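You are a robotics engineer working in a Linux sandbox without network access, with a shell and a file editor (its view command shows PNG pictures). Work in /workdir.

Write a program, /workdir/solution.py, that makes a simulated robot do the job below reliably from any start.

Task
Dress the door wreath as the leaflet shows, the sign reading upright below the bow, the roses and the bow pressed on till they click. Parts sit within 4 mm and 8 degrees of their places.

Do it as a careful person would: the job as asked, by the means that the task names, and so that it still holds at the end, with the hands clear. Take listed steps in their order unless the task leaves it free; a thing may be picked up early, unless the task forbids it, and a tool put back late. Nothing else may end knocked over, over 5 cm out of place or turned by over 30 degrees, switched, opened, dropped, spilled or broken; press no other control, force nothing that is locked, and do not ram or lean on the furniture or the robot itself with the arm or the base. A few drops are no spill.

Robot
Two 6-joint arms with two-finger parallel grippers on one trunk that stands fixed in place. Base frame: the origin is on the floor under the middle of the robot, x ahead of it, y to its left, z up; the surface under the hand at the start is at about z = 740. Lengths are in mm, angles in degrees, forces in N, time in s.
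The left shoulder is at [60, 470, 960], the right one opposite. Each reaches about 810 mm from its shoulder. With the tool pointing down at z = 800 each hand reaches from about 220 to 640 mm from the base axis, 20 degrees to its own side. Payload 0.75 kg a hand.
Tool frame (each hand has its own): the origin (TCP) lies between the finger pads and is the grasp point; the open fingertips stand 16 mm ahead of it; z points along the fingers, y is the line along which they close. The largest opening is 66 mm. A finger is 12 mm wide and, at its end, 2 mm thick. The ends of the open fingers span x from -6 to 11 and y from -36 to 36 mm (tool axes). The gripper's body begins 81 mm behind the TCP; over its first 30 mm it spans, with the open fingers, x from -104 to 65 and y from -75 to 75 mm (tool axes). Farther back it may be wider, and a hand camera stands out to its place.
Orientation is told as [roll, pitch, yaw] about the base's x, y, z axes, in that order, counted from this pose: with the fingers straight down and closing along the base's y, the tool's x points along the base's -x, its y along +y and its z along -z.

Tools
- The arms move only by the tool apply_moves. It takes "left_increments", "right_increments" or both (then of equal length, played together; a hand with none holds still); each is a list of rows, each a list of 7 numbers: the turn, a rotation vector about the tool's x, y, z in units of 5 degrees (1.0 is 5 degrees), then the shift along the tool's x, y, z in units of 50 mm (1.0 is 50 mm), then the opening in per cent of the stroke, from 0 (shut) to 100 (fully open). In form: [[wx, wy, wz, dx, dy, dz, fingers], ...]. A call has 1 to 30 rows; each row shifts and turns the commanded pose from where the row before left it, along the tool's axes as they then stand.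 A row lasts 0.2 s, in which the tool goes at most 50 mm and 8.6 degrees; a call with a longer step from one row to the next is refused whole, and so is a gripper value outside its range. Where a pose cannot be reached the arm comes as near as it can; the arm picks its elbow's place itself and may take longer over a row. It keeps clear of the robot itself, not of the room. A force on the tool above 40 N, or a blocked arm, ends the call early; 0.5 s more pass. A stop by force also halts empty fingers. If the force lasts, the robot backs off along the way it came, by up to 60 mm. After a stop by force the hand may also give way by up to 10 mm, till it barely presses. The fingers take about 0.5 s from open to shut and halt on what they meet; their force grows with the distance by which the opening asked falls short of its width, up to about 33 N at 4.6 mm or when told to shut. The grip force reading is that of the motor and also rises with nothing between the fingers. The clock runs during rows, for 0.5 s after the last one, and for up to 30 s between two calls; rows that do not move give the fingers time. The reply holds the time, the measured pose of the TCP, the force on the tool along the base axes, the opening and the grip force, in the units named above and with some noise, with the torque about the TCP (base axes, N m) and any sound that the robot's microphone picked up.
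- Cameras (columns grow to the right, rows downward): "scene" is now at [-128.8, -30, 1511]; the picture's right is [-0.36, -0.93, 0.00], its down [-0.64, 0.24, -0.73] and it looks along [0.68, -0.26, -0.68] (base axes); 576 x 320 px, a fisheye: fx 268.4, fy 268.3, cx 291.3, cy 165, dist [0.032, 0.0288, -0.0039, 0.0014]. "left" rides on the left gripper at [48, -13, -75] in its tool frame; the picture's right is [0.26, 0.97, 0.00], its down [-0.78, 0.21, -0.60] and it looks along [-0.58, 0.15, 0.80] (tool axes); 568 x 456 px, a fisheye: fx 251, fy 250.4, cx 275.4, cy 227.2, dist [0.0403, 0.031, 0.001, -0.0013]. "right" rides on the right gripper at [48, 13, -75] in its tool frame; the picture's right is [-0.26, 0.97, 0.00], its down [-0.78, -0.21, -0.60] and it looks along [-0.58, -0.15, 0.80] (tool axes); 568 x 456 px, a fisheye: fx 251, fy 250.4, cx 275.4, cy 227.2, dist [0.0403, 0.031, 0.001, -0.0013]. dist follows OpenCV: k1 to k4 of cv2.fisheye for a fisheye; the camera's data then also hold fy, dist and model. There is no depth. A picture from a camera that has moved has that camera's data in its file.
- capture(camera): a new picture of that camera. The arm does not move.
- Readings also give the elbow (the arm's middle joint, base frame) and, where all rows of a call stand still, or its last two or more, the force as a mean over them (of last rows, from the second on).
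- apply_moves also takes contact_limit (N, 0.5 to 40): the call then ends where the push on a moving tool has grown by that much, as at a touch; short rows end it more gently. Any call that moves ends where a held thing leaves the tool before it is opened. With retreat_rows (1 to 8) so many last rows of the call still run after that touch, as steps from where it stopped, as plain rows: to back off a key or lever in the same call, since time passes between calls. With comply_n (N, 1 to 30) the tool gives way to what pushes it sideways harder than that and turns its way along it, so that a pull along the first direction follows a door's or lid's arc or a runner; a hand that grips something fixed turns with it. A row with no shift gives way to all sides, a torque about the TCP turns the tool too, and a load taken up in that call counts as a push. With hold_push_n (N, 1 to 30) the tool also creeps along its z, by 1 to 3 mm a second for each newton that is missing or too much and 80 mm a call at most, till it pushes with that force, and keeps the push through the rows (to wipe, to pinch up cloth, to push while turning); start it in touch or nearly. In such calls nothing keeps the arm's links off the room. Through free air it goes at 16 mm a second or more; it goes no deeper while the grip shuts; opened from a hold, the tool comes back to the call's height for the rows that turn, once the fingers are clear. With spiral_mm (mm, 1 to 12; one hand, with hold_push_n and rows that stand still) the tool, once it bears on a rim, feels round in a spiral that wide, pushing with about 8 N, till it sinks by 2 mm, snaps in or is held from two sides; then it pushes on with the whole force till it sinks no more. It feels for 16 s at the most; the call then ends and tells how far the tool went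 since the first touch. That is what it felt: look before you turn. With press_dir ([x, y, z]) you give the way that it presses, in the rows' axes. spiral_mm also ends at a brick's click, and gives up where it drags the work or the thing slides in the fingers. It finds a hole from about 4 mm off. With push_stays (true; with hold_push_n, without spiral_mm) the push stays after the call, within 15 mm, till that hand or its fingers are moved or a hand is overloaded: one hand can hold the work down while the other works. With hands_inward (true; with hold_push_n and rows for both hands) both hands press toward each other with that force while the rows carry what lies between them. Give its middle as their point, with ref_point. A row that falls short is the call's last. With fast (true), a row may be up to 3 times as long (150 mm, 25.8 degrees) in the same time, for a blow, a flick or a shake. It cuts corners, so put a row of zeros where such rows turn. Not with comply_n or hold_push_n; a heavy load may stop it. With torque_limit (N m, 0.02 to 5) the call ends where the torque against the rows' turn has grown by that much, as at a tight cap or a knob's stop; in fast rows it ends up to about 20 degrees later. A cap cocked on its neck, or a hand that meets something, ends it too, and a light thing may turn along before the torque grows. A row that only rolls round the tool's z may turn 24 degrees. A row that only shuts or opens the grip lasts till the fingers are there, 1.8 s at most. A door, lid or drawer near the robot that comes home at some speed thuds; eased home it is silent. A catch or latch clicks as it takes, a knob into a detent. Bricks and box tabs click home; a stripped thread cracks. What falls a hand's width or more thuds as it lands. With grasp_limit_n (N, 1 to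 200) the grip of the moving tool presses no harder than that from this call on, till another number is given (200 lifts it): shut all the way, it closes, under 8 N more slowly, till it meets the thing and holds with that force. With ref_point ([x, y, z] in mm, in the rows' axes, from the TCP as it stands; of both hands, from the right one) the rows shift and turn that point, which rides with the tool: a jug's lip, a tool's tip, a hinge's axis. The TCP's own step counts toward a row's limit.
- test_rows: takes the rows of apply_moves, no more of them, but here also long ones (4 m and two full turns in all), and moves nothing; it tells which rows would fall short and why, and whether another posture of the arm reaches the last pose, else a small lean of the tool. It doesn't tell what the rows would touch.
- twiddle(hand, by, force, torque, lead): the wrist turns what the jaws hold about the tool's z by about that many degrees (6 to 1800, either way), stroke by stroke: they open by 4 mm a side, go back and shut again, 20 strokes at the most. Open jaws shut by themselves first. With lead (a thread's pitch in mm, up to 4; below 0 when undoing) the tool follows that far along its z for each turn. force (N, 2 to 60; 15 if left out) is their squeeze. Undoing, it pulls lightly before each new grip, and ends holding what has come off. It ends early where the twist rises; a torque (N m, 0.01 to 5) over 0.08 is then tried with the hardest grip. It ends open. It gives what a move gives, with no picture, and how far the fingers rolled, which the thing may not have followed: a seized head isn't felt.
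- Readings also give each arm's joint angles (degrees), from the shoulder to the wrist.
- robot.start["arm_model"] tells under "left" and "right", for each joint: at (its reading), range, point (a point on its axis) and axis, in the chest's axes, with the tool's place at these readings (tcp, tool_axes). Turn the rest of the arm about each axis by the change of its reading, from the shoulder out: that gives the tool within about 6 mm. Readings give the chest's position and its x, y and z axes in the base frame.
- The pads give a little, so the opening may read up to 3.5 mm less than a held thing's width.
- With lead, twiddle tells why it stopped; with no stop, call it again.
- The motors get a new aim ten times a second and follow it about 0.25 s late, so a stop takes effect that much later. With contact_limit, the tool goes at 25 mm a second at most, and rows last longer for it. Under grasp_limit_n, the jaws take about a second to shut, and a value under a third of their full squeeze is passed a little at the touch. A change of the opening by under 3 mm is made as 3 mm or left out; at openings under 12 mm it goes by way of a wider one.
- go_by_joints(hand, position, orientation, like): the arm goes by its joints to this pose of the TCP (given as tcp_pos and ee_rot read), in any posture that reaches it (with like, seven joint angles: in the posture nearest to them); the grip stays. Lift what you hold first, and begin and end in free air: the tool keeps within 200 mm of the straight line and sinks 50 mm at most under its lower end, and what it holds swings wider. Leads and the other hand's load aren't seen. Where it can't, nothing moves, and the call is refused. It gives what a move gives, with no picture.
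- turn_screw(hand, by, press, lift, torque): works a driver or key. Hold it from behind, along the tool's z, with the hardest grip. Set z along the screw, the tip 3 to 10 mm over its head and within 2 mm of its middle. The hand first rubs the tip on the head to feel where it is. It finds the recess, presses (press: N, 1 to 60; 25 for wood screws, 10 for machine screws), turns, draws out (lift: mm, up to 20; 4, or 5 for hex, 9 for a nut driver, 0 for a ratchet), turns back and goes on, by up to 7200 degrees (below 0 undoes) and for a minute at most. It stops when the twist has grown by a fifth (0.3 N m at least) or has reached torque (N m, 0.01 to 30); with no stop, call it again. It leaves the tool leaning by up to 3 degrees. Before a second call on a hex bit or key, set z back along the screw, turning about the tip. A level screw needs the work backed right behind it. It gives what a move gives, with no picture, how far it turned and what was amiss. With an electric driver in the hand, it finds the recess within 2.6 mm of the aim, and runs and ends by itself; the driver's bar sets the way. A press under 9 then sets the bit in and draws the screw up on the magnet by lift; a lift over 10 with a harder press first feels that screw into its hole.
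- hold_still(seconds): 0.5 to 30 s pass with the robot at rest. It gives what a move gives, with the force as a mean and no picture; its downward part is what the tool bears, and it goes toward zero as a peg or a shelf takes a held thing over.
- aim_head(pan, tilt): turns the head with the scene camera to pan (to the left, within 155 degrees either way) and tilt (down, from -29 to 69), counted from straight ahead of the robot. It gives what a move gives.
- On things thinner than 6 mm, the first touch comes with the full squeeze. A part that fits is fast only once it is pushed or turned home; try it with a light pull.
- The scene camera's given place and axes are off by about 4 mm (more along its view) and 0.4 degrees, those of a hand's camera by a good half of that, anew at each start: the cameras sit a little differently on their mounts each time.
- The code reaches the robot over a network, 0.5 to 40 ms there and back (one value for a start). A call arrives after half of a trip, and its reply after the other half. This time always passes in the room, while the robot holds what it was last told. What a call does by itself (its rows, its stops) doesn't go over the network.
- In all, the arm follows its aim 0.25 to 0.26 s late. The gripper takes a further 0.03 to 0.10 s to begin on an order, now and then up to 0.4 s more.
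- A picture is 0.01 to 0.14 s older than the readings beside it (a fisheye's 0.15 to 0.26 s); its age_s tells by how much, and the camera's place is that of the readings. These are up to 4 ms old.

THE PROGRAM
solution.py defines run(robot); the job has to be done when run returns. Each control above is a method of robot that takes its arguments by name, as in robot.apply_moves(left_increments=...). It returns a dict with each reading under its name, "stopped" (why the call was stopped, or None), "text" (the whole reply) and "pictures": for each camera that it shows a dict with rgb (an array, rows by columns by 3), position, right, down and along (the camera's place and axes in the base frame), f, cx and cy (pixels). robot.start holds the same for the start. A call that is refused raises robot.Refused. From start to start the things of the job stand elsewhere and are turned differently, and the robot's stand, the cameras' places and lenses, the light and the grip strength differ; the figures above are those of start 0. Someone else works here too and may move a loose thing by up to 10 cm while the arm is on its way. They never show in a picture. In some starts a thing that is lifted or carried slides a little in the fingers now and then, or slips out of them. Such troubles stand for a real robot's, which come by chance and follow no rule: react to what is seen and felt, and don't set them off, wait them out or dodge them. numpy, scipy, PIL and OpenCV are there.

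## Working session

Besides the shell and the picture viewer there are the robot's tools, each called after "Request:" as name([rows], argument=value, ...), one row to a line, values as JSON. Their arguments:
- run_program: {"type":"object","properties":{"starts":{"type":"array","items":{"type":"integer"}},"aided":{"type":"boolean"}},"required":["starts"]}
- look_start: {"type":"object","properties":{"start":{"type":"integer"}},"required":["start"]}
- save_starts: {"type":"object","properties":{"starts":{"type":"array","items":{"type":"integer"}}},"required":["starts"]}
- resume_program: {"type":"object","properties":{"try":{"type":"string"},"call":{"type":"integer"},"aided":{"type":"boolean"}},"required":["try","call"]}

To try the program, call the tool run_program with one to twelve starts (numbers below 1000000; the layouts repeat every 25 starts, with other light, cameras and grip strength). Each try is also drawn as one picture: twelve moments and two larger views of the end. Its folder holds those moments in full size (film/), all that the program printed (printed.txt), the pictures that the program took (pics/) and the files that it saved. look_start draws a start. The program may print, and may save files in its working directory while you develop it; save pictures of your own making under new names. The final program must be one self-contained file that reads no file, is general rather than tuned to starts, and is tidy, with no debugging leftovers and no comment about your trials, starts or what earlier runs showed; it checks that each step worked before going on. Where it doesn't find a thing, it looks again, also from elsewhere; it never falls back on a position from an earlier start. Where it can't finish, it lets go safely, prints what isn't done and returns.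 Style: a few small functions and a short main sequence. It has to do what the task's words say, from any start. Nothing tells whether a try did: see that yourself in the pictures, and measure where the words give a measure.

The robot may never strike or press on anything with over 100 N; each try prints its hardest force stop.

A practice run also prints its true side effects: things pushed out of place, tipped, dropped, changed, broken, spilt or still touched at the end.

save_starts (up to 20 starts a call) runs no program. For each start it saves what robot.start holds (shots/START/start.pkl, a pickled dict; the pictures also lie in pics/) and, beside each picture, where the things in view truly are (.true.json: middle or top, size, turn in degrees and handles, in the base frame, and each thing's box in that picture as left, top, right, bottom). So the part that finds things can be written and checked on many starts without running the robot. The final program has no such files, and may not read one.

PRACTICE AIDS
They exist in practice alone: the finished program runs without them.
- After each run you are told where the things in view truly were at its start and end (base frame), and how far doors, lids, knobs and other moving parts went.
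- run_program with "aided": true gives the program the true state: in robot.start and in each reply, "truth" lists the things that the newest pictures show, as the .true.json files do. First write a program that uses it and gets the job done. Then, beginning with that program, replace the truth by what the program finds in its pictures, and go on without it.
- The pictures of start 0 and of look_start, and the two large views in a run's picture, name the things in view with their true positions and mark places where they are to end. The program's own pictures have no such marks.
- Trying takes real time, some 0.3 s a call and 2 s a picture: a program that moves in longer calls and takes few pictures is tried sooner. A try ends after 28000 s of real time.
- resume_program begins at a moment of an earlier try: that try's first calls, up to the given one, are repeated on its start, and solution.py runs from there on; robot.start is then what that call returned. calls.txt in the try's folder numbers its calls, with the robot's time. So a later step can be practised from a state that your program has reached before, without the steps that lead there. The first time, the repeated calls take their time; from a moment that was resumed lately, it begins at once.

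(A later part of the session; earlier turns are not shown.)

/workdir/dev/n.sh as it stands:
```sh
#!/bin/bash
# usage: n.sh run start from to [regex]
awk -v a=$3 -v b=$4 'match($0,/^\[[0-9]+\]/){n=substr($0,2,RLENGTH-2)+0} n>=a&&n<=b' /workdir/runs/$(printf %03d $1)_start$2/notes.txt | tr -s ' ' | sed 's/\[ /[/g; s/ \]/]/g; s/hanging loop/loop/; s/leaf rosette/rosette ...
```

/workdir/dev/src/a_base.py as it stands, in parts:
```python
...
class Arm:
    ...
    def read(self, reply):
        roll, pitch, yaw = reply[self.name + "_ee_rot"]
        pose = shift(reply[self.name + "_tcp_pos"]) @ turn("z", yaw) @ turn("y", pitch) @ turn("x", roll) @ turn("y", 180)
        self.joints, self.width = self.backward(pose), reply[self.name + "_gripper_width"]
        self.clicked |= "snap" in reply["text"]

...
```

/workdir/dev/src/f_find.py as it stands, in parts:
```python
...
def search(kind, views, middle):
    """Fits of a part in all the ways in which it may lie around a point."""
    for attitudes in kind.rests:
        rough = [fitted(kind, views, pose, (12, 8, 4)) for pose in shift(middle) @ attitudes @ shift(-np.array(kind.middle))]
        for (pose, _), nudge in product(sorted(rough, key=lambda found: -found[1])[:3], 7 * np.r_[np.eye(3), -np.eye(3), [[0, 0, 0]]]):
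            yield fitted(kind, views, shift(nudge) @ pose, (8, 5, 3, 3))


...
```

Request:
run_program(starts=[29,31,32,33,34,35,36,38,39,40,42,43], aided=true)

```text
start 29: the program ran to its end; ended at 2235 s after 1565 calls; force stops 0; side effects: none; picture: runs/049_start29/film.png
truly, at the start (base frame, mm): vine ring middle [533.0, -64.0, 772.0], turned -91.0 degrees; leaf rosette middle [677.0, 284.0, 754.0], turned 16.0 degrees; leaf rosette middle [675.0, 131.0, 754.0], turned -63.0 degrees; leaf rosette middle [550.0, 268.0, 754.0], turned -41.0 degrees; leaf rosette middle [549.0, 149.0, 754.0], turned -16.0 degrees; welcome sign middle [426.0, 202.0, 761.0], turned -91.0 degrees; hanging loop middle [652.0, -266.0, 754.0], turned -91.0 degrees; red rose head middle [419.0, -252.0, 771.0], turned -145.0 degrees; red rose head middle [503.0, -523.0, 762.0], turned -49.0 degrees; red rose head middle [372.0, -431.0, 771.0], turned 92.0 degrees; red rose head middle [563.0, -363.0, 771.0], turned -5.0 degrees; white rose head middle [384.0, -365.0, 769.0], turned -3.0 degrees; white rose head middle [563.0, -274.0, 769.0], turned 49.0 degrees; white rose head middle [452.0, -423.0, 769.0], turned -166.0 degrees; gold bow middle [704.0, -458.0, 763.0], turned 64.0 degrees; wreath board middle [538.0, -65.0, 749.0], turned -91.0 degrees
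truly, at the end (base frame, mm): vine ring middle [464.0, -52.0, 772.0], turned -90.0 degrees; leaf rosette middle [539.0, 18.0, 780.0], turned -18.0 degrees; leaf rosette middle [534.0, -126.0, 780.0], turned -92.0 degrees; leaf rosette middle [393.0, 15.0, 780.0], turned -89.0 degrees; leaf rosette middle [394.0, -126.0, 780.0], turned -89.0 degrees; welcome sign middle [464.0, -51.0, 777.0], turned -90.0 degrees; hanging loop middle [596.0, -52.0, 779.0], turned -91.0 degrees; red rose head middle [535.0, 19.0, 808.0], turned -47.0 degrees; red rose head middle [393.0, -122.0, 808.0], turned 7.0 degrees; red rose head middle [534.0, -122.0, 808.0], turned -132.0 degrees; red rose head middle [393.0, 19.0, 808.0], turned -4.0 degrees; white rose head middle [364.0, -51.0, 807.0], turned 63.0 degrees; white rose head middle [464.0, 48.0, 807.0], turned 19.0 degrees; white rose head middle [464.0, -152.0, 807.0], turned -159.0 degrees; gold bow middle [551.0, -51.0, 800.0], turned -91.0 degrees; folded pink t-shirt middle [545.0, 475.0, 771.0], turned -89.0 degrees
1396 the bow is no longer where it was
The wreath is dressed.

start 31: the program ran to its end; ended at 1846 s after 1352 calls; force stops 0; side effects: none; picture: runs/049_start31/film.png
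truly, at the start (base frame, mm): vine ring middle [440.0, 80.0, 772.0], turned -90.0 degrees; leaf rosette middle [565.0, 411.0, 754.0], turned -90.0 degrees; leaf rosette middle [591.0, 298.0, 754.0], turned 119.0 degrees; leaf rosette middle [453.0, 413.0, 754.0], turned -40.0 degrees; leaf rosette middle [454.0, 294.0, 754.0], turned -15.0 degrees; welcome sign middle [330.0, 345.0, 761.0], turned -90.0 degrees; hanging loop middle [562.0, -120.0, 754.0], turned -90.0 degrees; red rose head middle [619.0, -24.0, 771.0], turned 59.0 degrees; red rose head middle [400.0, -195.0, 771.0], turned -90.0 degrees; red rose head middle [301.0, -263.0, 771.0], turned 124.0 degrees; red rose head middle [541.0, -340.0, 759.0], turned -6.0 degrees; white rose head middle [287.0, -398.0, 760.0], turned 97.0 degrees; white rose head middle [463.0, -117.0, 769.0], turned 155.0 degrees; white rose head middle [395.0, -365.0, 760.0], turned -16.0 degrees; gold bow middle [667.0, -282.0, 754.0], turned -167.0 degrees; wreath board middle [445.0, 80.0, 749.0], turned -90.0 degrees
truly, at the end (base frame, mm): vine ring middle [362.0, 25.0, 772.0], turned -85.0 degrees; leaf rosette middle [423.0, 100.0, 780.0], turned -157.0 degrees; leaf rosette middle [436.0, -37.0, 780.0], turned 131.0 degrees; leaf rosette middle [287.0, 85.0, 780.0], turned -84.0 degrees; leaf rosette middle [302.0, -52.0, 780.0], turned -14.0 degrees; welcome sign middle [363.0, 25.0, 777.0], turned -85.0 degrees; hanging loop middle [494.0, 35.0, 779.0], turned -86.0 degrees; red rose head middle [427.0, 101.0, 808.0], turned 70.0 degrees; red rose head middle [286.0, 89.0, 808.0], turned 37.0 degrees; red rose head middle [439.0, -40.0, 808.0], turned 32.0 degrees; red rose head middle [298.0, -52.0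, 808.0], turned -160.0 degrees; white rose head middle [371.0, -75.0, 807.0], turned 87.0 degrees; white rose head middle [354.0, 124.0, 807.0], turned 121.0 degrees; white rose head middle [263.0, 16.0, 807.0], turned -173.0 degrees; gold bow middle [450.0, 32.0, 800.0], turned -85.0 degrees; folded pink t-shirt middle [445.0, 625.0, 771.0], turned -89.0 degrees
The wreath is dressed.

start 32: the program ran to its end; ended at 2052 s after 1528 calls; force stops 0; side effects: none; picture: runs/049_start32/film.png
truly, at the start (base frame, mm): vine ring middle [490.0, 30.0, 772.0], turned -90.0 degrees; leaf rosette middle [640.0, 388.0, 754.0], turned 120.0 degrees; leaf rosette middle [638.0, 245.0, 754.0], turned 99.0 degrees; leaf rosette middle [503.0, 363.0, 754.0], turned -40.0 degrees; leaf rosette middle [504.0, 244.0, 754.0], turned -15.0 degrees; welcome sign middle [380.0, 295.0, 761.0], turned -90.0 degrees; hanging loop middle [612.0, -170.0, 754.0], turned -90.0 degrees; red rose head middle [343.0, -170.0, 771.0], turned 90.0 degrees; red rose head middle [402.0, -406.0, 762.0], turned 89.0 degrees; red rose head middle [331.0, -318.0, 771.0], turned 75.0 degrees; red rose head middle [455.0, -228.0, 771.0], turned -13.0 degrees; white rose head middle [548.0, -330.0, 769.0], turned -108.0 degrees; white rose head middle [503.0, -138.0, 769.0], turned 54.0 degrees; white rose head middle [447.0, -330.0, 769.0], turned -90.0 degrees; gold bow middle [654.0, -272.0, 763.0], turned -58.0 degrees; wreath board middle [495.0, 30.0, 749.0], turned -90.0 degrees
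truly, at the end (base frame, mm): vine ring middle [423.0, -22.0, 772.0], turned -90.0 degrees; leaf rosette middle [497.0, 51.0, 780.0], turned 54.0 degrees; leaf rosette middle [495.0, -90.0, 780.0], turned 53.0 degrees; leaf rosette middle [353.0, 45.0, 780.0], turned -90.0 degrees; leaf rosette middle [356.0, -94.0, 780.0], turned -18.0 degrees; welcome sign middle [424.0, -23.0, 777.0], turned -90.0 degrees; hanging loop middle [556.0, -22.0, 779.0], turned -87.0 degrees; red rose head middle [495.0, 48.0, 808.0], turned 73.0 degrees; red rose head middle [352.0, -93.0, 808.0], turned 118.0 degrees; red rose head middle [494.0, -94.0, 808.0], turned -5.0 degrees; red rose head middle [353.0, 49.0, 808.0], turned -46.0 degrees; white rose head middle [423.0, -122.0, 807.0], turned -117.0 degrees; white rose head middle [424.0, 78.0, 807.0], turned 18.0 degrees; white rose head middle [323.0, -22.0, 807.0], turned -78.0 degrees; gold bow middle [511.0, -23.0, 800.0], turned -90.0 degrees; folded pink t-shirt middle [495.0, 576.0, 771.0], turned -89.0 degrees
1343 the bow is no longer where it was
The wreath is dressed.

start 33: the program ran to its end; ended at 2109 s after 1516 calls; force stops 0; side effects: none; picture: runs/049_start33/film.png
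truly, at the start (base frame, mm): vine ring middle [490.0, 38.0, 772.0], turned -87.0 degrees; leaf rosette middle [651.0, 393.0, 754.0], turned -180.0 degrees; leaf rosette middle [646.0, 262.0, 754.0], turned -2.0 degrees; leaf rosette middle [477.0, 391.0, 754.0], turned 81.0 degrees; leaf rosette middle [535.0, 283.0, 754.0], turned -178.0 degrees; welcome sign middle [368.0, 298.0, 761.0], turned -87.0 degrees; hanging loop middle [611.0, -139.0, 754.0], turned 125.0 degrees; red rose head middle [341.0, -150.0, 771.0], turned 173.0 degrees; red rose head middle [432.0, -421.0, 762.0], turned 161.0 degrees; red rose head middle [338.0, -474.0, 762.0], turned -106.0 degrees; red rose head middle [552.0, -274.0, 771.0], turned -88.0 degrees; white rose head middle [342.0, -256.0, 769.0], turned 67.0 degrees; white rose head middle [502.0, -168.0, 769.0], turned -21.0 degrees; white rose head middle [412.0, -242.0, 769.0], turned 92.0 degrees; gold bow middle [655.0, -304.0, 763.0], turned 74.0 degrees; wreath board middle [495.0, 38.0, 749.0], turned -87.0 degrees
truly, at the end (base frame, mm): vine ring middle [429.0, -1.0, 772.0], turned -89.0 degrees; leaf rosette middle [496.0, 69.0, 780.0], turned -159.0 degrees; leaf rosette middle [500.0, -74.0, 780.0], turned -90.0 degrees; leaf rosette middle [361.0, 73.0, 780.0], turned 55.0 degrees; leaf rosette middle [356.0, -73.0, 780.0], turned -161.0 degrees; welcome sign middle [430.0, -1.0, 777.0], turned -89.0 degrees; hanging loop middle [562.0, 1.0, 779.0], turned -90.0 degrees; red rose head middle [499.0, 71.0, 808.0], turned -118.0 degrees; red rose head middle [501.0, -71.0, 808.0], turned -61.0 degrees; red rose head middle [359.0, -72.0, 808.0], turned -65.0 degrees; red rose head middle [358.0, 69.0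, 808.0], turned -90.0 degrees; white rose head middle [329.0, -2.0, 807.0], turned 114.0 degrees; white rose head middle [428.0, 99.0, 807.0], turned 40.0 degrees; white rose head middle [430.0, -101.0, 807.0], turned 71.0 degrees; gold bow middle [517.0, 0.0, 800.0], turned -90.0 degrees; folded pink t-shirt middle [495.0, 575.0, 771.0], turned -89.0 degrees
The wreath is dressed.

start 34: the program ran to its end; ended at 2062 s after 1508 calls; force stops 0; side effects: none; picture: runs/049_start34/film.png
truly, at the start (base frame, mm): vine ring middle [490.0, -20.0, 772.0], turned -90.0 degrees; leaf rosette middle [730.0, 349.0, 745.0], turned 101.0 degrees; leaf rosette middle [617.0, 191.0, 754.0], turned -65.0 degrees; leaf rosette middle [485.0, 319.0, 754.0], turned -79.0 degrees; leaf rosette middle [504.0, 194.0, 754.0], turned -15.0 degrees; welcome sign middle [380.0, 245.0, 761.0], turned -90.0 degrees; hanging loop middle [612.0, -220.0, 754.0], turned -90.0 degrees; red rose head middle [365.0, -210.0, 771.0], turned -90.0 degrees; red rose head middle [408.0, -306.0, 771.0], turned -15.0 degrees; red rose head middle [365.0, -380.0, 771.0], turned -90.0 degrees; red rose head middle [531.0, -295.0, 771.0], turned -55.0 degrees; white rose head middle [537.0, -392.0, 769.0], turned -41.0 degrees; white rose head middle [436.0, -224.0, 769.0], turned 175.0 degrees; white rose head middle [438.0, -470.0, 760.0], turned 87.0 degrees; gold bow middle [708.0, -326.0, 754.0], turned -148.0 degrees; wreath board middle [495.0, -20.0, 749.0], turned -90.0 degrees
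truly, at the end (base frame, mm): vine ring middle [408.0, -11.0, 772.0], turned -85.0 degrees; leaf rosette middle [469.0, 70.0, 780.0], turned 132.0 degrees; leaf rosette middle [489.0, -75.0, 780.0], turned -12.0 degrees; leaf rosette middle [332.0, 49.0, 780.0], turned -84.0 degrees; leaf rosette middle [345.0, -92.0, 780.0], turned -84.0 degrees; welcome sign middle [409.0, -10.0, 777.0], turned -85.0 degrees; hanging loop middle [540.0, 2.0, 779.0], turned -83.0 degrees; red rose head middle [472.0, 66.0, 808.0], turned -174.0 degrees; red rose head middle [331.0, 53.0, 808.0], turned 79.0 degrees; red rose head middle [345.0, -88.0, 808.0], turned -54.0 degrees; red rose head middle [485.0, -75.0, 808.0], turned -66.0 degrees; white rose head middle [309.0, -21.0, 807.0], turned 26.0 degrees; white rose head middle [399.0, 89.0, 807.0], turned 129.0 degrees; white rose head middle [418.0, -111.0, 807.0], turned 102.0 degrees; gold bow middle [495.0, -3.0, 800.0], turned -84.0 degrees; folded pink t-shirt middle [495.0, 525.0, 771.0], turned -89.0 degrees
The wreath is dressed.

start 35: the program ran to its end; ended at 1980 s after 1430 calls; force stops 0; side effects: none; picture: runs/049_start35/film.png
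truly, at the start (base frame, mm): vine ring middle [490.0, -20.0, 772.0], turned -90.0 degrees; leaf rosette middle [667.0, 330.0, 754.0], turned -45.0 degrees; leaf rosette middle [617.0, 192.0, 754.0], turned -65.0 degrees; leaf rosette middle [525.0, 341.0, 754.0], turned 14.0 degrees; leaf rosette middle [504.0, 194.0, 754.0], turned -15.0 degrees; welcome sign middle [380.0, 245.0, 761.0], turned -90.0 degrees; hanging loop middle [612.0, -220.0, 754.0], turned -90.0 degrees; red rose head middle [325.0, -141.0, 771.0], turned -179.0 degrees; red rose head middle [372.0, -472.0, 762.0], turned -29.0 degrees; red rose head middle [365.0, -380.0, 771.0], turned -90.0 degrees; red rose head middle [539.0, -331.0, 771.0], turned -7.0 degrees; white rose head middle [343.0, -241.0, 769.0], turned -148.0 degrees; white rose head middle [514.0, -204.0, 769.0], turned -173.0 degrees; white rose head middle [472.0, -472.0, 760.0], turned 89.0 degrees; gold bow middle [662.0, -395.0, 763.0], turned -99.0 degrees; wreath board middle [495.0, -20.0, 749.0], turned -90.0 degrees
truly, at the end (base frame, mm): vine ring middle [426.0, -24.0, 772.0], turned -82.0 degrees; leaf rosette middle [343.0, 33.0, 780.0], turned -154.0 degrees; leaf rosette middle [503.0, -85.0, 780.0], turned -154.0 degrees; leaf rosette middle [490.0, 56.0, 780.0], turned -9.0 degrees; leaf rosette middle [367.0, -108.0, 780.0], turned -84.0 degrees; welcome sign middle [427.0, -24.0, 777.0], turned -82.0 degrees; hanging loop middle [556.0, -1.0, 779.0], turned -75.0 degrees; red rose head middle [486.0, 56.0, 808.0], turned 23.0 degrees; red rose head middle [367.0, -105.0, 808.0], turned 19.0 degrees; red rose head middle [507.0, -84.0, 808.0], turned 35.0 degrees; red rose head middle [346.0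, 35.0, 808.0], turned -10.0 degrees; white rose head middle [327.0, -39.0, 807.0], turned -113.0 degrees; white rose head middle [411.0, 75.0, 807.0], turned -104.0 degrees; white rose head middle [441.0, -123.0, 807.0], turned 116.0 degrees; gold bow middle [513.0, -11.0, 800.0], turned -85.0 degrees; folded pink t-shirt middle [495.0, 526.0, 771.0], turned -89.0 degrees
397 the leaf rosette is no longer where it was
The wreath is dressed.

start 36: the program ran to its end; ended at 2163 s after 1561 calls; force stops 0; side effects: none; picture: runs/049_start36/film.png
truly, at the start (base frame, mm): vine ring middle [448.0, -31.0, 772.0], turned -89.0 degrees; leaf rosette middle [630.0, 233.0, 754.0], turned -149.0 degrees; leaf rosette middle [644.0, 74.0, 754.0], turned 40.0 degrees; leaf rosette middle [481.0, 344.0, 754.0], turned 70.0 degrees; leaf rosette middle [504.0, 194.0, 754.0], turned -15.0 degrees; welcome sign middle [380.0, 245.0, 761.0], turned -90.0 degrees; hanging loop middle [612.0, -220.0, 754.0], turned -90.0 degrees; red rose head middle [386.0, -208.0, 771.0], turned -177.0 degrees; red rose head middle [410.0, -471.0, 762.0], turned 15.0 degrees; red rose head middle [295.0, -411.0, 759.0], turned 160.0 degrees; red rose head middle [573.0, -490.0, 762.0], turned -12.0 degrees; white rose head middle [456.0, -284.0, 769.0], turned -130.0 degrees; white rose head middle [473.0, -209.0, 769.0], turned 93.0 degrees; white rose head middle [471.0, -372.0, 769.0], turned -90.0 degrees; gold bow middle [764.0, -366.0, 754.0], turned 23.0 degrees; wreath board middle [495.0, -20.0, 749.0], turned -90.0 degrees
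truly, at the end (base frame, mm): vine ring middle [428.0, -2.0, 772.0], turned -90.0 degrees; leaf rosette middle [495.0, -73.0, 780.0], turned -163.0 degrees; leaf rosette middle [357.0, 64.0, 780.0], turned -89.0 degrees; leaf rosette middle [497.0, 73.0, 780.0], turned 124.0 degrees; leaf rosette middle [362.0, -74.0, 780.0], turned -16.0 degrees; welcome sign middle [429.0, -1.0, 777.0], turned -90.0 degrees; hanging loop middle [561.0, -1.0, 779.0], turned -90.0 degrees; red rose head middle [499.0, 70.0, 808.0], turned -60.0 degrees; red rose head middle [500.0, -72.0, 808.0], turned 145.0 degrees; red rose head middle [357.0, 69.0, 808.0], turned 75.0 degrees; red rose head middle [358.0, -73.0, 808.0], turned 59.0 degrees; white rose head middle [328.0, -2.0, 807.0], turned -62.0 degrees; white rose head middle [428.0, 98.0, 807.0], turned -172.0 degrees; white rose head middle [429.0, -102.0, 807.0], turned -90.0 degrees; gold bow middle [516.0, -1.0, 800.0], turned -89.0 degrees; folded pink t-shirt middle [495.0, 525.0, 771.0], turned -89.0 degrees
285 something is in the way of the left hand
624 the left arm stopped short: stopped in row 7 (left hand): the held thing left the tool; the commanded pose is now the measured one
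The wreath is dressed.

start 38: the program ran to its end; ended at 1847 s after 1357 calls; force stops 0; side effects: none; picture: runs/049_start38/film.png
truly, at the start (base frame, mm): vine ring middle [490.0, -20.0, 772.0], turned -90.0 degrees; leaf rosette middle [668.0, 348.0, 754.0], turned 98.0 degrees; leaf rosette middle [642.0, 173.0, 754.0], turned -139.0 degrees; leaf rosette middle [490.0, 345.0, 754.0], turned 176.0 degrees; leaf rosette middle [504.0, 194.0, 754.0], turned -15.0 degrees; welcome sign middle [380.0, 245.0, 761.0], turned -90.0 degrees; hanging loop middle [612.0, -220.0, 754.0], turned -90.0 degrees; red rose head middle [365.0, -210.0, 771.0], turned -90.0 degrees; red rose head middle [424.0, -294.0, 771.0], turned -120.0 degrees; red rose head middle [354.0, -440.0, 759.0], turned -173.0 degrees; red rose head middle [559.0, -517.0, 762.0], turned -171.0 degrees; white rose head middle [516.0, -291.0, 769.0], turned -86.0 degrees; white rose head middle [450.0, -210.0, 769.0], turned -90.0 degrees; white rose head middle [447.0, -380.0, 769.0], turned -90.0 degrees; gold bow middle [633.0, -332.0, 763.0], turned -167.0 degrees; wreath board middle [495.0, -20.0, 749.0], turned -90.0 degrees
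truly, at the end (base frame, mm): vine ring middle [422.0, -25.0, 772.0], turned -90.0 degrees; leaf rosette middle [495.0, 49.0, 780.0], turned 55.0 degrees; leaf rosette middle [489.0, -97.0, 780.0], turned -162.0 degrees; leaf rosette middle [349.0, 48.0, 780.0], turned 125.0 degrees; leaf rosette middle [351.0, -100.0, 780.0], turned -91.0 degrees; welcome sign middle [422.0, -25.0, 777.0], turned -90.0 degrees; hanging loop middle [554.0, -25.0, 779.0], turned -90.0 degrees; red rose head middle [493.0, 45.0, 808.0], turned 175.0 degrees; red rose head middle [351.0, 45.0, 808.0], turned 172.0 degrees; red rose head middle [493.0, -96.0, 808.0], turned -35.0 degrees; red rose head middle [351.0, -96.0, 808.0], turned -102.0 degrees; white rose head middle [322.0, -26.0, 807.0], turned 8.0 degrees; white rose head middle [422.0, 75.0, 807.0], turned -148.0 degrees; white rose head middle [422.0, -125.0, 807.0], turned -96.0 degrees; gold bow middle [509.0, -26.0, 800.0], turned -89.0 degrees; folded pink t-shirt middle [495.0, 525.0, 771.0], turned -89.0 degrees
The wreath is dressed.

start 39: the program ran to its end; ended at 2373 s after 1721 calls; force stops 0; side effects: none; picture: runs/049_start39/film.png
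truly, at the start (base frame, mm): vine ring middle [490.0, 30.0, 772.0], turned -90.0 degrees; leaf rosette middle [667.0, 364.0, 754.0], turned -141.0 degrees; leaf rosette middle [644.0, 236.0, 754.0], turned 135.0 degrees; leaf rosette middle [503.0, 363.0, 754.0], turned -40.0 degrees; leaf rosette middle [504.0, 244.0, 754.0], turned -15.0 degrees; welcome sign middle [380.0, 295.0, 761.0], turned -90.0 degrees; hanging loop middle [612.0, -170.0, 754.0], turned -90.0 degrees; red rose head middle [325.0, 25.0, 771.0], turned 0.0 degrees; red rose head middle [450.0, -311.0, 771.0], turned -54.0 degrees; red rose head middle [325.0, -331.0, 771.0], turned 99.0 degrees; red rose head middle [580.0, -444.0, 762.0], turned -128.0 degrees; white rose head middle [365.0, -219.0, 769.0], turned 114.0 degrees; white rose head middle [527.0, -153.0, 769.0], turned -1.0 degrees; white rose head middle [420.0, -421.0, 760.0], turned 9.0 degrees; gold bow middle [666.0, -346.0, 763.0], turned -180.0 degrees; wreath board middle [495.0, 30.0, 749.0], turned -90.0 degrees
truly, at the end (base frame, mm): vine ring middle [414.0, 36.0, 772.0], turned -96.0 degrees; leaf rosette middle [490.0, 102.0, 780.0], turned 118.0 degrees; leaf rosette middle [474.0, -39.0, 780.0], turned 119.0 degrees; leaf rosette middle [352.0, 109.0, 780.0], turned -97.0 degrees; leaf rosette middle [340.0, -28.0, 780.0], turned -24.0 degrees; welcome sign middle [414.0, 36.0, 777.0], turned -97.0 degrees; hanging loop middle [546.0, 22.0, 779.0], turned -94.0 degrees; red rose head middle [477.0, -43.0, 808.0], turned -43.0 degrees; red rose head middle [493.0, 98.0, 808.0], turned -141.0 degrees; red rose head middle [352.0, 114.0, 808.0], turned 33.0 degrees; red rose head middle [336.0, -27.0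, 808.0], turned -54.0 degrees; white rose head middle [315.0, 47.0, 807.0], turned 127.0 degrees; white rose head middle [426.0, 135.0, 807.0], turned -36.0 degrees; white rose head middle [403.0, -64.0, 807.0], turned 5.0 degrees; gold bow middle [501.0, 26.0, 800.0], turned -96.0 degrees; folded pink t-shirt middle [495.0, 576.0, 771.0], turned -89.0 degrees
741 the red rose is no longer where it was
1007 the red rose would not go onto its peg
The wreath is dressed.

start 40: the program ran to its end; ended at 2327 s after 1701 calls; force stops 0; side effects: none; picture: runs/049_start40/film.png
truly, at the start (base frame, mm): vine ring middle [490.0, 80.0, 772.0], turned -90.0 degrees; leaf rosette middle [664.0, 445.0, 754.0], turned -23.0 degrees; leaf rosette middle [617.0, 291.0, 754.0], turned -65.0 degrees; leaf rosette middle [522.0, 437.0, 754.0], turned 82.0 degrees; leaf rosette middle [504.0, 294.0, 754.0], turned -15.0 degrees; welcome sign middle [380.0, 345.0, 761.0], turned -90.0 degrees; hanging loop middle [600.0, -115.0, 754.0], turned -118.0 degrees; red rose head middle [346.0, -96.0, 771.0], turned 113.0 degrees; red rose head middle [456.0, -187.0, 771.0], turned 121.0 degrees; red rose head middle [585.0, -381.0, 762.0], turned -70.0 degrees; red rose head middle [351.0, -178.0, 771.0], turned -11.0 degrees; white rose head middle [297.0, -256.0, 758.0], turned -135.0 degrees; white rose head middle [450.0, -110.0, 769.0], turned -90.0 degrees; white rose head middle [399.0, -374.0, 760.0], turned -3.0 degrees; gold bow middle [748.0, -226.0, 754.0], turned -145.0 degrees; wreath board middle [495.0, 80.0, 749.0], turned -90.0 degrees
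truly, at the end (base frame, mm): vine ring middle [419.0, 38.0, 772.0], turned -89.0 degrees; leaf rosette middle [489.0, 106.0, 780.0], turned -88.0 degrees; leaf rosette middle [487.0, -33.0, 780.0], turned -161.0 degrees; leaf rosette middle [351.0, 112.0, 780.0], turned 57.0 degrees; leaf rosette middle [353.0, -34.0, 780.0], turned -20.0 degrees; welcome sign middle [420.0, 38.0, 777.0], turned -90.0 degrees; hanging loop middle [552.0, 41.0, 779.0], turned -87.0 degrees; red rose head middle [489.0, 110.0, 808.0], turned 125.0 degrees; red rose head middle [491.0, -32.0, 808.0], turned 71.0 degrees; red rose head middle [349.0, -33.0, 808.0], turned 1.0 degrees; red rose head middle [348.0, 108.0, 808.0], turned -109.0 degrees; white rose head middle [420.0, -62.0, 807.0], turned -63.0 degrees; white rose head middle [418.0, 138.0, 807.0], turned -139.0 degrees; white rose head middle [319.0, 37.0, 807.0], turned -11.0 degrees; gold bow middle [507.0, 39.0, 800.0], turned -90.0 degrees; folded pink t-shirt middle [495.0, 625.0, 771.0], turned -89.0 degrees
1190 the right arm stopped short: out of reach
1399 the white rose would not go onto its peg
The wreath is dressed.

start 42: the program ran to its end; ended at 2028 s after 1463 calls; force stops 0; side effects: none; picture: runs/049_start42/film.png
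truly, at the start (base frame, mm): vine ring middle [440.0, 80.0, 772.0], turned -90.0 degrees; leaf rosette middle [695.0, 443.0, 745.0], turned -138.0 degrees; leaf rosette middle [567.0, 291.0, 754.0], turned -65.0 degrees; leaf rosette middle [477.0, 455.0, 754.0], turned 3.0 degrees; leaf rosette middle [416.0, 296.0, 754.0], turned -88.0 degrees; welcome sign middle [330.0, 345.0, 761.0], turned -90.0 degrees; hanging loop middle [612.0, -64.0, 754.0], turned -163.0 degrees; red rose head middle [342.0, -136.0, 771.0], turned 84.0 degrees; red rose head middle [388.0, -278.0, 771.0], turned 3.0 degrees; red rose head middle [285.0, -220.0, 771.0], turned 23.0 degrees; red rose head middle [492.0, -348.0, 762.0], turned 147.0 degrees; white rose head middle [555.0, -235.0, 769.0], turned 56.0 degrees; white rose head middle [435.0, -97.0, 769.0], turned -25.0 degrees; white rose head middle [400.0, -369.0, 760.0], turned -85.0 degrees; gold bow middle [697.0, -237.0, 754.0], turned -67.0 degrees; wreath board middle [445.0, 80.0, 749.0], turned -90.0 degrees
truly, at the end (base frame, mm): vine ring middle [372.0, 38.0, 772.0], turned -93.0 degrees; leaf rosette middle [446.0, 101.0, 780.0], turned -94.0 degrees; leaf rosette middle [435.0, -37.0, 780.0], turned -164.0 degrees; leaf rosette middle [309.0, 111.0, 780.0], turned -20.0 degrees; leaf rosette middle [298.0, -33.0, 780.0], turned -93.0 degrees; welcome sign middle [372.0, 39.0, 777.0], turned -93.0 degrees; red rose head middle [305.0, 113.0, 808.0], turned 48.0 degrees; red rose head middle [439.0, -36.0, 808.0], turned 100.0 degrees; red rose head middle [446.0, 105.0, 808.0], turned -72.0 degrees; red rose head middle [298.0, -29.0, 808.0], turned 136.0 degrees; white rose head middle [272.0, 43.0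, 807.0], turned 129.0 degrees; white rose head middle [377.0, 138.0, 807.0], turned -73.0 degrees; white rose head middle [367.0, -62.0, 807.0], turned -95.0 degrees; gold bow middle [460.0, 33.0, 800.0], turned -91.0 degrees; folded pink t-shirt middle [445.0, 625.0, 771.0], turned -89.0 degrees; folded pink t-shirt middle [455.0, 629.0, 750.0], turned -91.0 degrees
764 something is in the way of the left hand
The wreath is dressed.

start 43: the program ran to its end; ended at 2099 s after 1487 calls; force stops 0; side effects: none; picture: runs/049_start43/film.png
truly, at the start (base frame, mm): vine ring middle [490.0, -70.0, 772.0], turned -90.0 degrees; leaf rosette middle [731.0, 309.0, 745.0], turned 63.0 degrees; leaf rosette middle [617.0, 141.0, 754.0], turned -65.0 degrees; leaf rosette middle [503.0, 262.0, 754.0], turned -40.0 degrees; leaf rosette middle [504.0, 144.0, 754.0], turned -15.0 degrees; welcome sign middle [380.0, 195.0, 761.0], turned -90.0 degrees; hanging loop middle [612.0, -270.0, 754.0], turned -90.0 degrees; red rose head middle [321.0, -199.0, 771.0], turned -10.0 degrees; red rose head middle [443.0, -373.0, 771.0], turned 23.0 degrees; red rose head middle [332.0, -490.0, 759.0], turned 113.0 degrees; red rose head middle [528.0, -543.0, 762.0], turned 159.0 degrees; white rose head middle [365.0, -345.0, 769.0], turned -90.0 degrees; white rose head middle [507.0, -247.0, 769.0], turned -105.0 degrees; white rose head middle [418.0, -452.0, 769.0], turned -30.0 degrees; gold bow middle [647.0, -458.0, 763.0], turned -36.0 degrees; wreath board middle [495.0, -70.0, 749.0], turned -90.0 degrees
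truly, at the end (base frame, mm): vine ring middle [420.0, -45.0, 772.0], turned -95.0 degrees; leaf rosette middle [500.0, 18.0, 780.0], turned -23.0 degrees; leaf rosette middle [488.0, -123.0, 780.0], turned -23.0 degrees; leaf rosette middle [355.0, 27.0, 780.0], turned -94.0 degrees; leaf rosette middle [344.0, -114.0, 780.0], turned -94.0 degrees; welcome sign middle [421.0, -45.0, 777.0], turned -95.0 degrees; hanging loop middle [552.0, -55.0, 779.0], turned -93.0 degrees; red rose head middle [497.0, 19.0, 808.0], turned -88.0 degrees; red rose head middle [356.0, 31.0, 808.0], turned -2.0 degrees; red rose head middle [485.0, -122.0, 808.0], turned -130.0 degrees; red rose head middle [344.0, -110.0, 808.0], turned -139.0 degrees; white rose head middle [321.0, -37.0, 807.0], turned -33.0 degrees; white rose head middle [429.0, 54.0, 807.0], turned -42.0 degrees; white rose head middle [412.0, -145.0, 807.0], turned -32.0 degrees; gold bow middle [507.0, -53.0, 800.0], turned -94.0 degrees; folded pink t-shirt middle [495.0, 475.0, 771.0], turned -89.0 degrees
The wreath is dressed.
```

```bash
cd /workdir; cat dev/tries.py; python3 dev/tries.py 49; W=170 dev/n.sh 49 35 0 3000 'check loop|take hold|TROUBLE'
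```

```text
import sys,re,glob,numpy as np
run=int(sys.argv[1]); only=sys.argv[2] if len(sys.argv)>2 else ''
def vec(s): return np.array(s.split(),float)
tot={}
for d in sorted(glob.glob(f'/workdir/runs/{run:03d}_start*')):
    cur=None; rows=[]
    for l in open(d+'/notes.txt'):
        m=re.match(r'\[(\d+)\] (.*)',l)
        if not m: continue
        n,t=m.groups()
        if t.startswith('grab'): cur=dict(n=n,kind=t[5:8],tries=[],end=''); rows.append(cur)
        elif cur is None: continue
        elif t.startswith('hover'):
            v=re.findall(r'\[([-\d. e+]+)\]',t); q=vec(v[1]); e=None
            if len(v)>2: e=vec(v[2]); tilt=re.search(r'tilt (\d+)',t)[1]
            cur['tries'].append(f"({e[0]:.0f},{e[1]:.0f},z{e[2]-vec(v[0])[2]:.0f},t{tilt})" if e is not None else '()'); cur.setdefault('q',q)
        elif t.startswith('sink'): cur['tries'][-1]+=f"{float(t.split()[1]):.0f}"
        elif t.startswith('slide'): cur['tries'][-1]+='s'
        elif t.startswith('press'): cur['tries'][-1]+='p' if 'False' in t else 'P'
        elif t.startswith('check'): cur['end']='OK'
        elif t.startswith('TROUBLE') and not cur['end']: cur['end']='FAIL'
    for r in rows:
        if r['tries']:
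            tot.setdefault(r['kind'],[]).append(len(r['tries']) if r['end']=='OK' else 0)
            if only=='all' or only and r['kind'] in only or not only and (len(r['tries'])>1 or r['end']!='OK'): print(d.split('start')[1],r['n'],r['kind'],r['q'].astype(int).tolist(),' '.join(r['tries'][:4]),len(r['tries']),r['end'])
for k,v in tot.items(): print(k,''.join(map(str,v)))
29 1064 red [45, 32, 88, 1, 55, -1] (-0,-1,z-2,t1)2pP 1 
29 1130 whi [54, 51, 57, -10, 42, 19] (0,0,z-1,t0)6P 1 
29 1199 whi [54, 39, 75, 2, 63, -33] (0,-0,z-2,t2)1pP 1 
31 953 red [50, 32, 91, 32, 56, -90] (2,-0,z-2,t5)5pppp (1,-1,z-2,t5)3pP 2 
31 1037 whi [66, 55, 49, -12, 48, 26] (-0,0,z-1,t0)2P 1 
31 1105 whi [58, 37, 83, 32, 54, -82] (1,1,z-0,t0)2pP 1 
32 1027 red [55, 42, 69, 1, 68, 3] (-0,-0,z-0,t2)2pP 1 
32 1093 whi [59, 58, 47, -7, 35, 10] (1,0,z-1,t1)7pP 1 
32 1167 whi [60, 45, 64, 5, 62, -29] (-0,-1,z-1,t1)2pP 1 
32 1235 whi [50, 41, 72, -8, 60, 50] (-0,1,z0,t0)1pP 1 
33 1063 red [51, 41, 71, 6, 74, 11] (1,-0,z-2,t1)3pP 1 
33 1128 whi [58, 54, 52, -8, 40, 14] (1,0,z-1,t1)5ppP 1 
33 1201 whi [59, 47, 60, 3, 75, -22] (-1,1,z-1,t2)2pP 1 
34 1112 red [52, 35, 82, 2, 65, 0] (1,-0,z0,t1)3ppP 1 
34 1178 whi [61, 53, 52, -11, 48, 22] (2,0,z-1,t1)2pP 1 
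34 1246 whi [57, 36, 81, 9, 59, -46] (-0,0,z1,t0)1pP 1 
35 1039 red [51, 37, 79, 1, 69, 0] (1,2,z1,t1)5P 1 
35 1104 whi [59, 51, 57, -9, 42, 16] (0,0,z-0,t0)1pP 1 
35 1169 whi [60, 44, 66, -1, 74, -24] (1,-0,z-1,t0)3P 1 
36 1116 red [52, 31, 90, 2, 50, -17] (0,-1,z-0,t1)2pP 1 
36 1185 whi [58, 54, 53, -5, 39, 4] (1,0,z-2,t2)2P 1 
36 1253 whi [59, 42, 69, 4, 65, -29] (0,-1,z-1,t1)2pP 1 
38 960 red [55, 31, 90, -5, 53, -10] (-1,1,z-1,t2)2pP 1 
38 1030 whi [61, 52, 54, -17, 43, 26] (-1,0,z-0,t2)4pP 1 
38 1098 whi [59, 37, 80, 3, 56, -46] (0,-0,z-1,t1)2P 1 
39 323 lea [50, 54, 53, -1, 41, 1] (-0,0,z-1,t1)7 (-1,2,z-1,t1)4sss 2 OK
39 950 red [39, 30, 100, 44, 52, -109] ()2pppp ()1pppp ()3pppp 3 OK
39 1256 red [56, 35, 83, 5, 53, -30] (2,-1,z-2,t2)3pP 1 
39 1323 whi [62, 58, 47, -14, 36, 17] (-0,1,z-1,t2)6P 1 
39 1397 whi [64, 50, 55, 1, 70, -21] (-1,-2,z-1,t1)5pP 1 
40 1044 red [54, 36, 81, 9, 52, -32] (-0,-0,z0,t1)1pP 1 
40 1111 whi [60, 59, 48, -5, 28, 12] (1,1,z-1,t1)2pP 1 FAIL
40 1239 whi [61, 46, 63, 8, 60, -37] (1,-2,z-0,t1)1pP 1 
40 1343 whi [32, 43, 88, 75, 58, -117] (-2,1,z-3,t9)9pppp (-1,-2,z-4,t7)3pppp (-2,2,z-3,t7)9pppp 3 FAIL
42 1068 red [60, 42, 69, 4, 75, 24] (-3,-0,z-0,t3)8pP 1 
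42 1137 whi [65, 59, 43, -14, 46, 20] (1,0,z-4,t6)3P 1 
42 1204 whi [61, 41, 73, 22, 57, -68] (1,-0,z-1,t1)2pP 1 
43 1034 red [52, 29, 93, -2, 53, -10] (1,1,z1,t1)-0P 1 
43 1098 whi [59, 53, 53, -15, 50, 20] (2,0,z-1,t2)5P 1 
43 1163 whi [60, 43, 67, -3, 74, -16] (1,-1,z-1,t2)2pP 1 
lea 111111111111111111111111111111111211111111111111
sig 111111111111
han 111111111111
red 1110111011101110111011101110111013110111011101110
whi 0010010000010010010010010010001001001
bow 111111111111
[139] take hold peg [-65 -0.2 0] right 0 1.98
[321] take hold leaf [0 0 0] right 4 4.91
[397] TROUBLE the rosette is no longer where it was
[729] check loop 0.51 [-1.1 0.4 2.4] 7.7 0.2 ringerr [-0.5 -0.2] 0.3 parterr [-2.4 0.9 11.8] T 9 yaw 1 #99
[1300] check loop 0.51 [-1.2 -0 3.1] 8.3 2.7 ringerr [-0.9 0.4] 0.6 parterr [-2.4 1 12.5] T 9 yaw -1 #192
[1371] check loop 0.59 [-0.2 0.7 0.7] 2.2 5.5 ringerr [-1 0.8] 0.5 parterr [-2 1.4 3.4] T 2 yaw -1 #206
```

View /workdir/runs/049_start35/film.png

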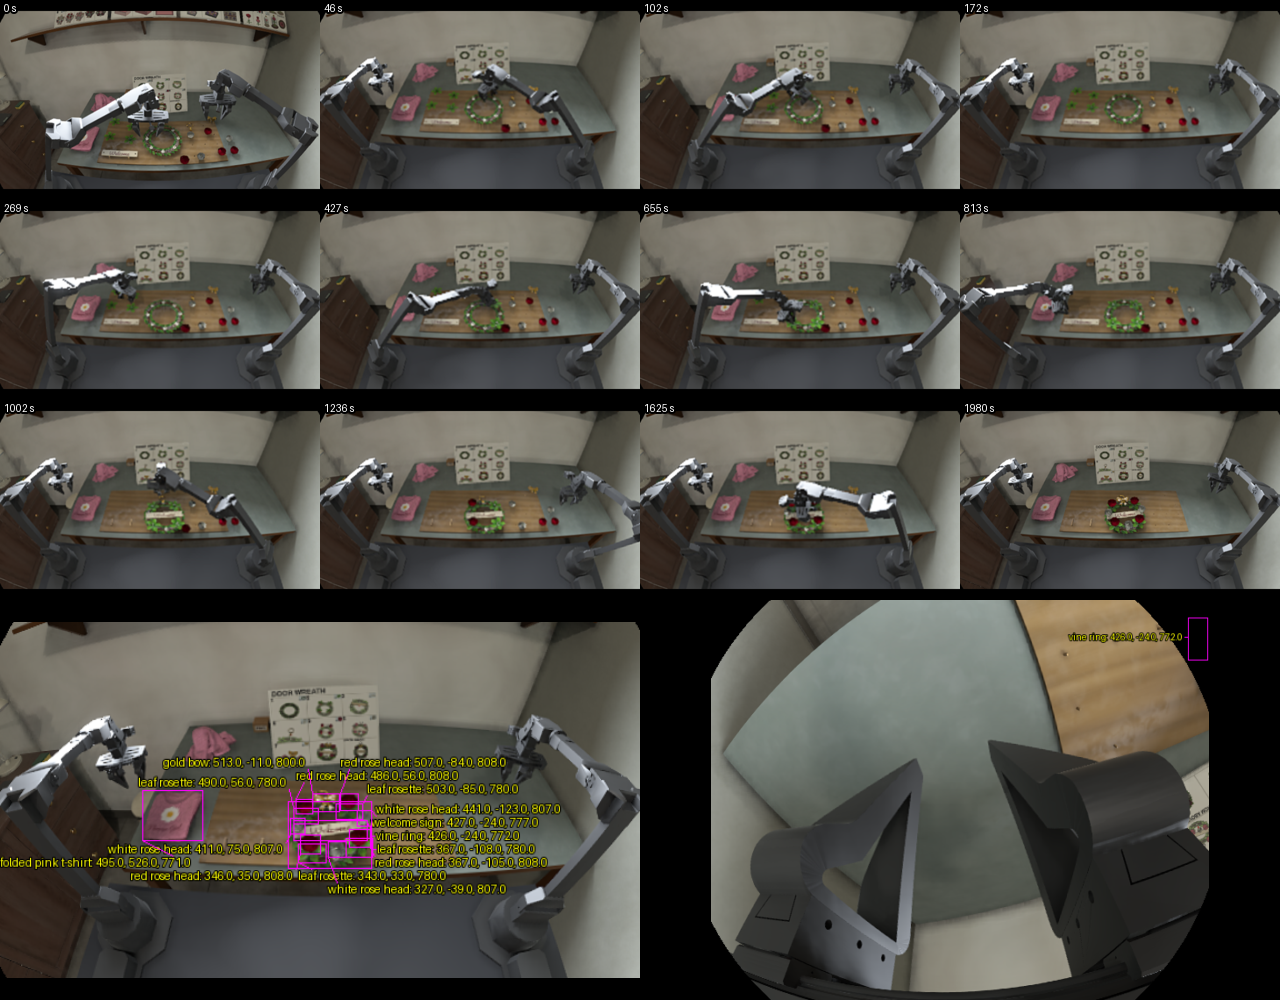

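```bash
cd /workdir && cat > tmp/fin.py <<'EOF'
import sys,glob,pickle,re,numpy as np
def wrap(d,p=360): return (d+p/2)%p-p/2
for d in sorted(glob.glob(f'/workdir/runs/{int(sys.argv[1]):03d}_start*')):
    N=open(d+'/notes.txt').read().split('\n')
    def ang(l): return float(re.search(r'\] ([-\d.]+) ([-\d.]+) ringerr|\] ([-\d.]+) ([-\d.]+) #',l[8:]).group(0).split()[2])
    lo=[ang(l) for l in N if '] check hanging' in l]; ro=[ang(l) for l in N if '] check leaf' in l]; bo=[ang(l) for l in N if '] check bow' in l]
    th=[l.split('take hold ')[1][:4] for l in N if 'take hold' in l]
    print(d.split('start')[1],'loop',lo,'ros',ro[-4:],'max',max(map(abs,ro)),'bow',bo,th)
EOF
python3 tmp/fin.py 49; python3 tmp/fin.py 37
```

```text
29 loop [6.0, -2.0, -1.5, -0.5, -2.3, -1.0] ros [0.5, -1.6, 1.1, 0.3] max 1.6 bow [-1.5] ['peg ', 'peg ', 'hang']
31 loop [-0.0, -0.8, 0.5] ros [-0.7, -0.2, 0.7, -0.1] max 1.0 bow [0.2] ['peg ', 'peg ']
32 loop [-3.8, 1.7, 2.8, 2.6, 2.5] ros [0.9, 0.1, -0.1, 0.2] max 1.0 bow [0.4] ['peg ', 'hang', 'whit']
33 loop [1.3, 1.8, 1.2, 1.0] ros [-0.1, -0.8, 0.7, 2.4] max 5.7 bow [0.1] ['peg ', 'leaf']
34 loop [-22.5, -0.2, 1.6, 0.2] ros [0.8, 0.5, -0.1, 0.5] max 1.4 bow [1.1] ['peg ', 'peg ', 'peg ', 'hang']
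35 loop [0.2, 2.7, 5.5] ros [-2.1, -0.0, -0.2, 0.2] max 7.5 bow [-3.3] ['peg ', 'leaf']
36 loop [2.1, 1.4, 1.7, 0.7] ros [1.5, -1.4, 0.8, -2.5] max 11.0 bow [0.3] ['peg ', 'leaf', 'leaf']
38 loop [-0.8, 0.0, 0.5] ros [-0.8, -0.7, -1.0, 0.7] max 1.4 bow [1.1] ['peg ']
39 loop [-1.1, -8.1, 4.3, 1.8, 1.4] ros [0.6, -0.6, -0.9, -2.0] max 2.0 bow [1.2] ['peg ', 'hang', 'hang']
40 loop [-0.6, -1.9, 8.2, 7.6, 3.6] ros [-1.6, 0.3, 2.2, 1.2] max 4.5 bow [0.1] ['peg ', 'peg ', 'leaf', 'hang']
42 loop [-6.3, 2.3, 1.9, 3.5] ros [-0.8, 1.1, 0.1, -1.2] max 1.2 bow [1.8] ['peg ', 'peg ', 'hang']
43 loop [-0.2, 2.3, 2.3, 3.1] ros [0.2, 0.3, 0.1, 0.2] max 0.9 bow [0.8] ['peg ', 'peg ']
0 loop [-25.9, -3.3, 0.3, -0.3, -0.2] ros [-1.4, -0.3, -0.9, -0.2] max 1.4 bow [-0.7] ['peg ', 'peg ', 'hang', 'hang']
1 loop [2.9] ros [0.6, -0.3, -0.3, -1.7] max 1.7 bow [] ['vine', 'vine', 'peg ', 'peg ']
12 loop [-0.6, -1.2, -1.0, -0.3, -2.1, -0.8, -1.2, -0.4, -0.5] ros [15.1, -0.8, -0.6, -1.0] max 15.1 bow [] ['peg ', 'leaf']
16 loop [-20.2, -0.1, 7.9, -0.1, 1.3, -0.6] ros [-0.7, -0.3, -0.2, 3.0] max 10.3 bow [-0.4] ['peg ', 'peg ', 'leaf', 'hang', 'hang']
19 loop [-1.7, -0.9, -1.1, -0.8, -1.3, -1.2] ros [-0.3, -1.4, 0.5, 2.4] max 2.4 bow [-3.7] ['vine', 'vine', 'peg ', 'peg ', 'whit']
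2 loop [0.1, -2.7, -2.2, -2.6, 1.2, -1.3, -0.4, -1.3, -0.9, -1.2, -1.7, -1.6, -1.6] ros [0.3, 0.2, -0.1, 0.7] max 0.7 bow [] ['peg ', 'peg ', 'hang']
21 loop [-4.6, -9.7, -0.9, 0.3, 0.2, 0.8] ros [-1.1, 0.1, 0.3, -2.9] max 3.2 bow [-2.7] ['vine', 'vine', 'hang', 'hang']
22 loop [1.1, -1.1, -5.8] ros [0.0, -0.9, -0.5, -1.0] max 1.7 bow [-1.0] ['peg ']
23 loop [-0.8, -0.1, -0.7, 1.0] ros [-0.3, -0.1, 1.2, -0.2] max 1.2 bow [0.5] ['vine', 'vine', 'peg ']
24 loop [0.9, 4.9, 0.1, 1.2] ros [-1.6, -0.7, -0.8, 0.1] max 1.6 bow [0.5] ['peg ', 'whit', 'hang']
3 loop [-1.9, -7.5, 1.9, 2.9, 1.9, 4.8] ros [-6.5, -6.3, -2.0, 1.9] max 14.2 bow [-0.9] ['peg ', 'peg ', 'leaf', 'hang', 'hang', 'leaf', 'leaf']
5 loop [-22.7, -1.6, 1.7, 1.7, 0.1] ros [-0.7, 0.0, 0.3, 1.0] max 1.0 bow [-0.3] ['hang']
```

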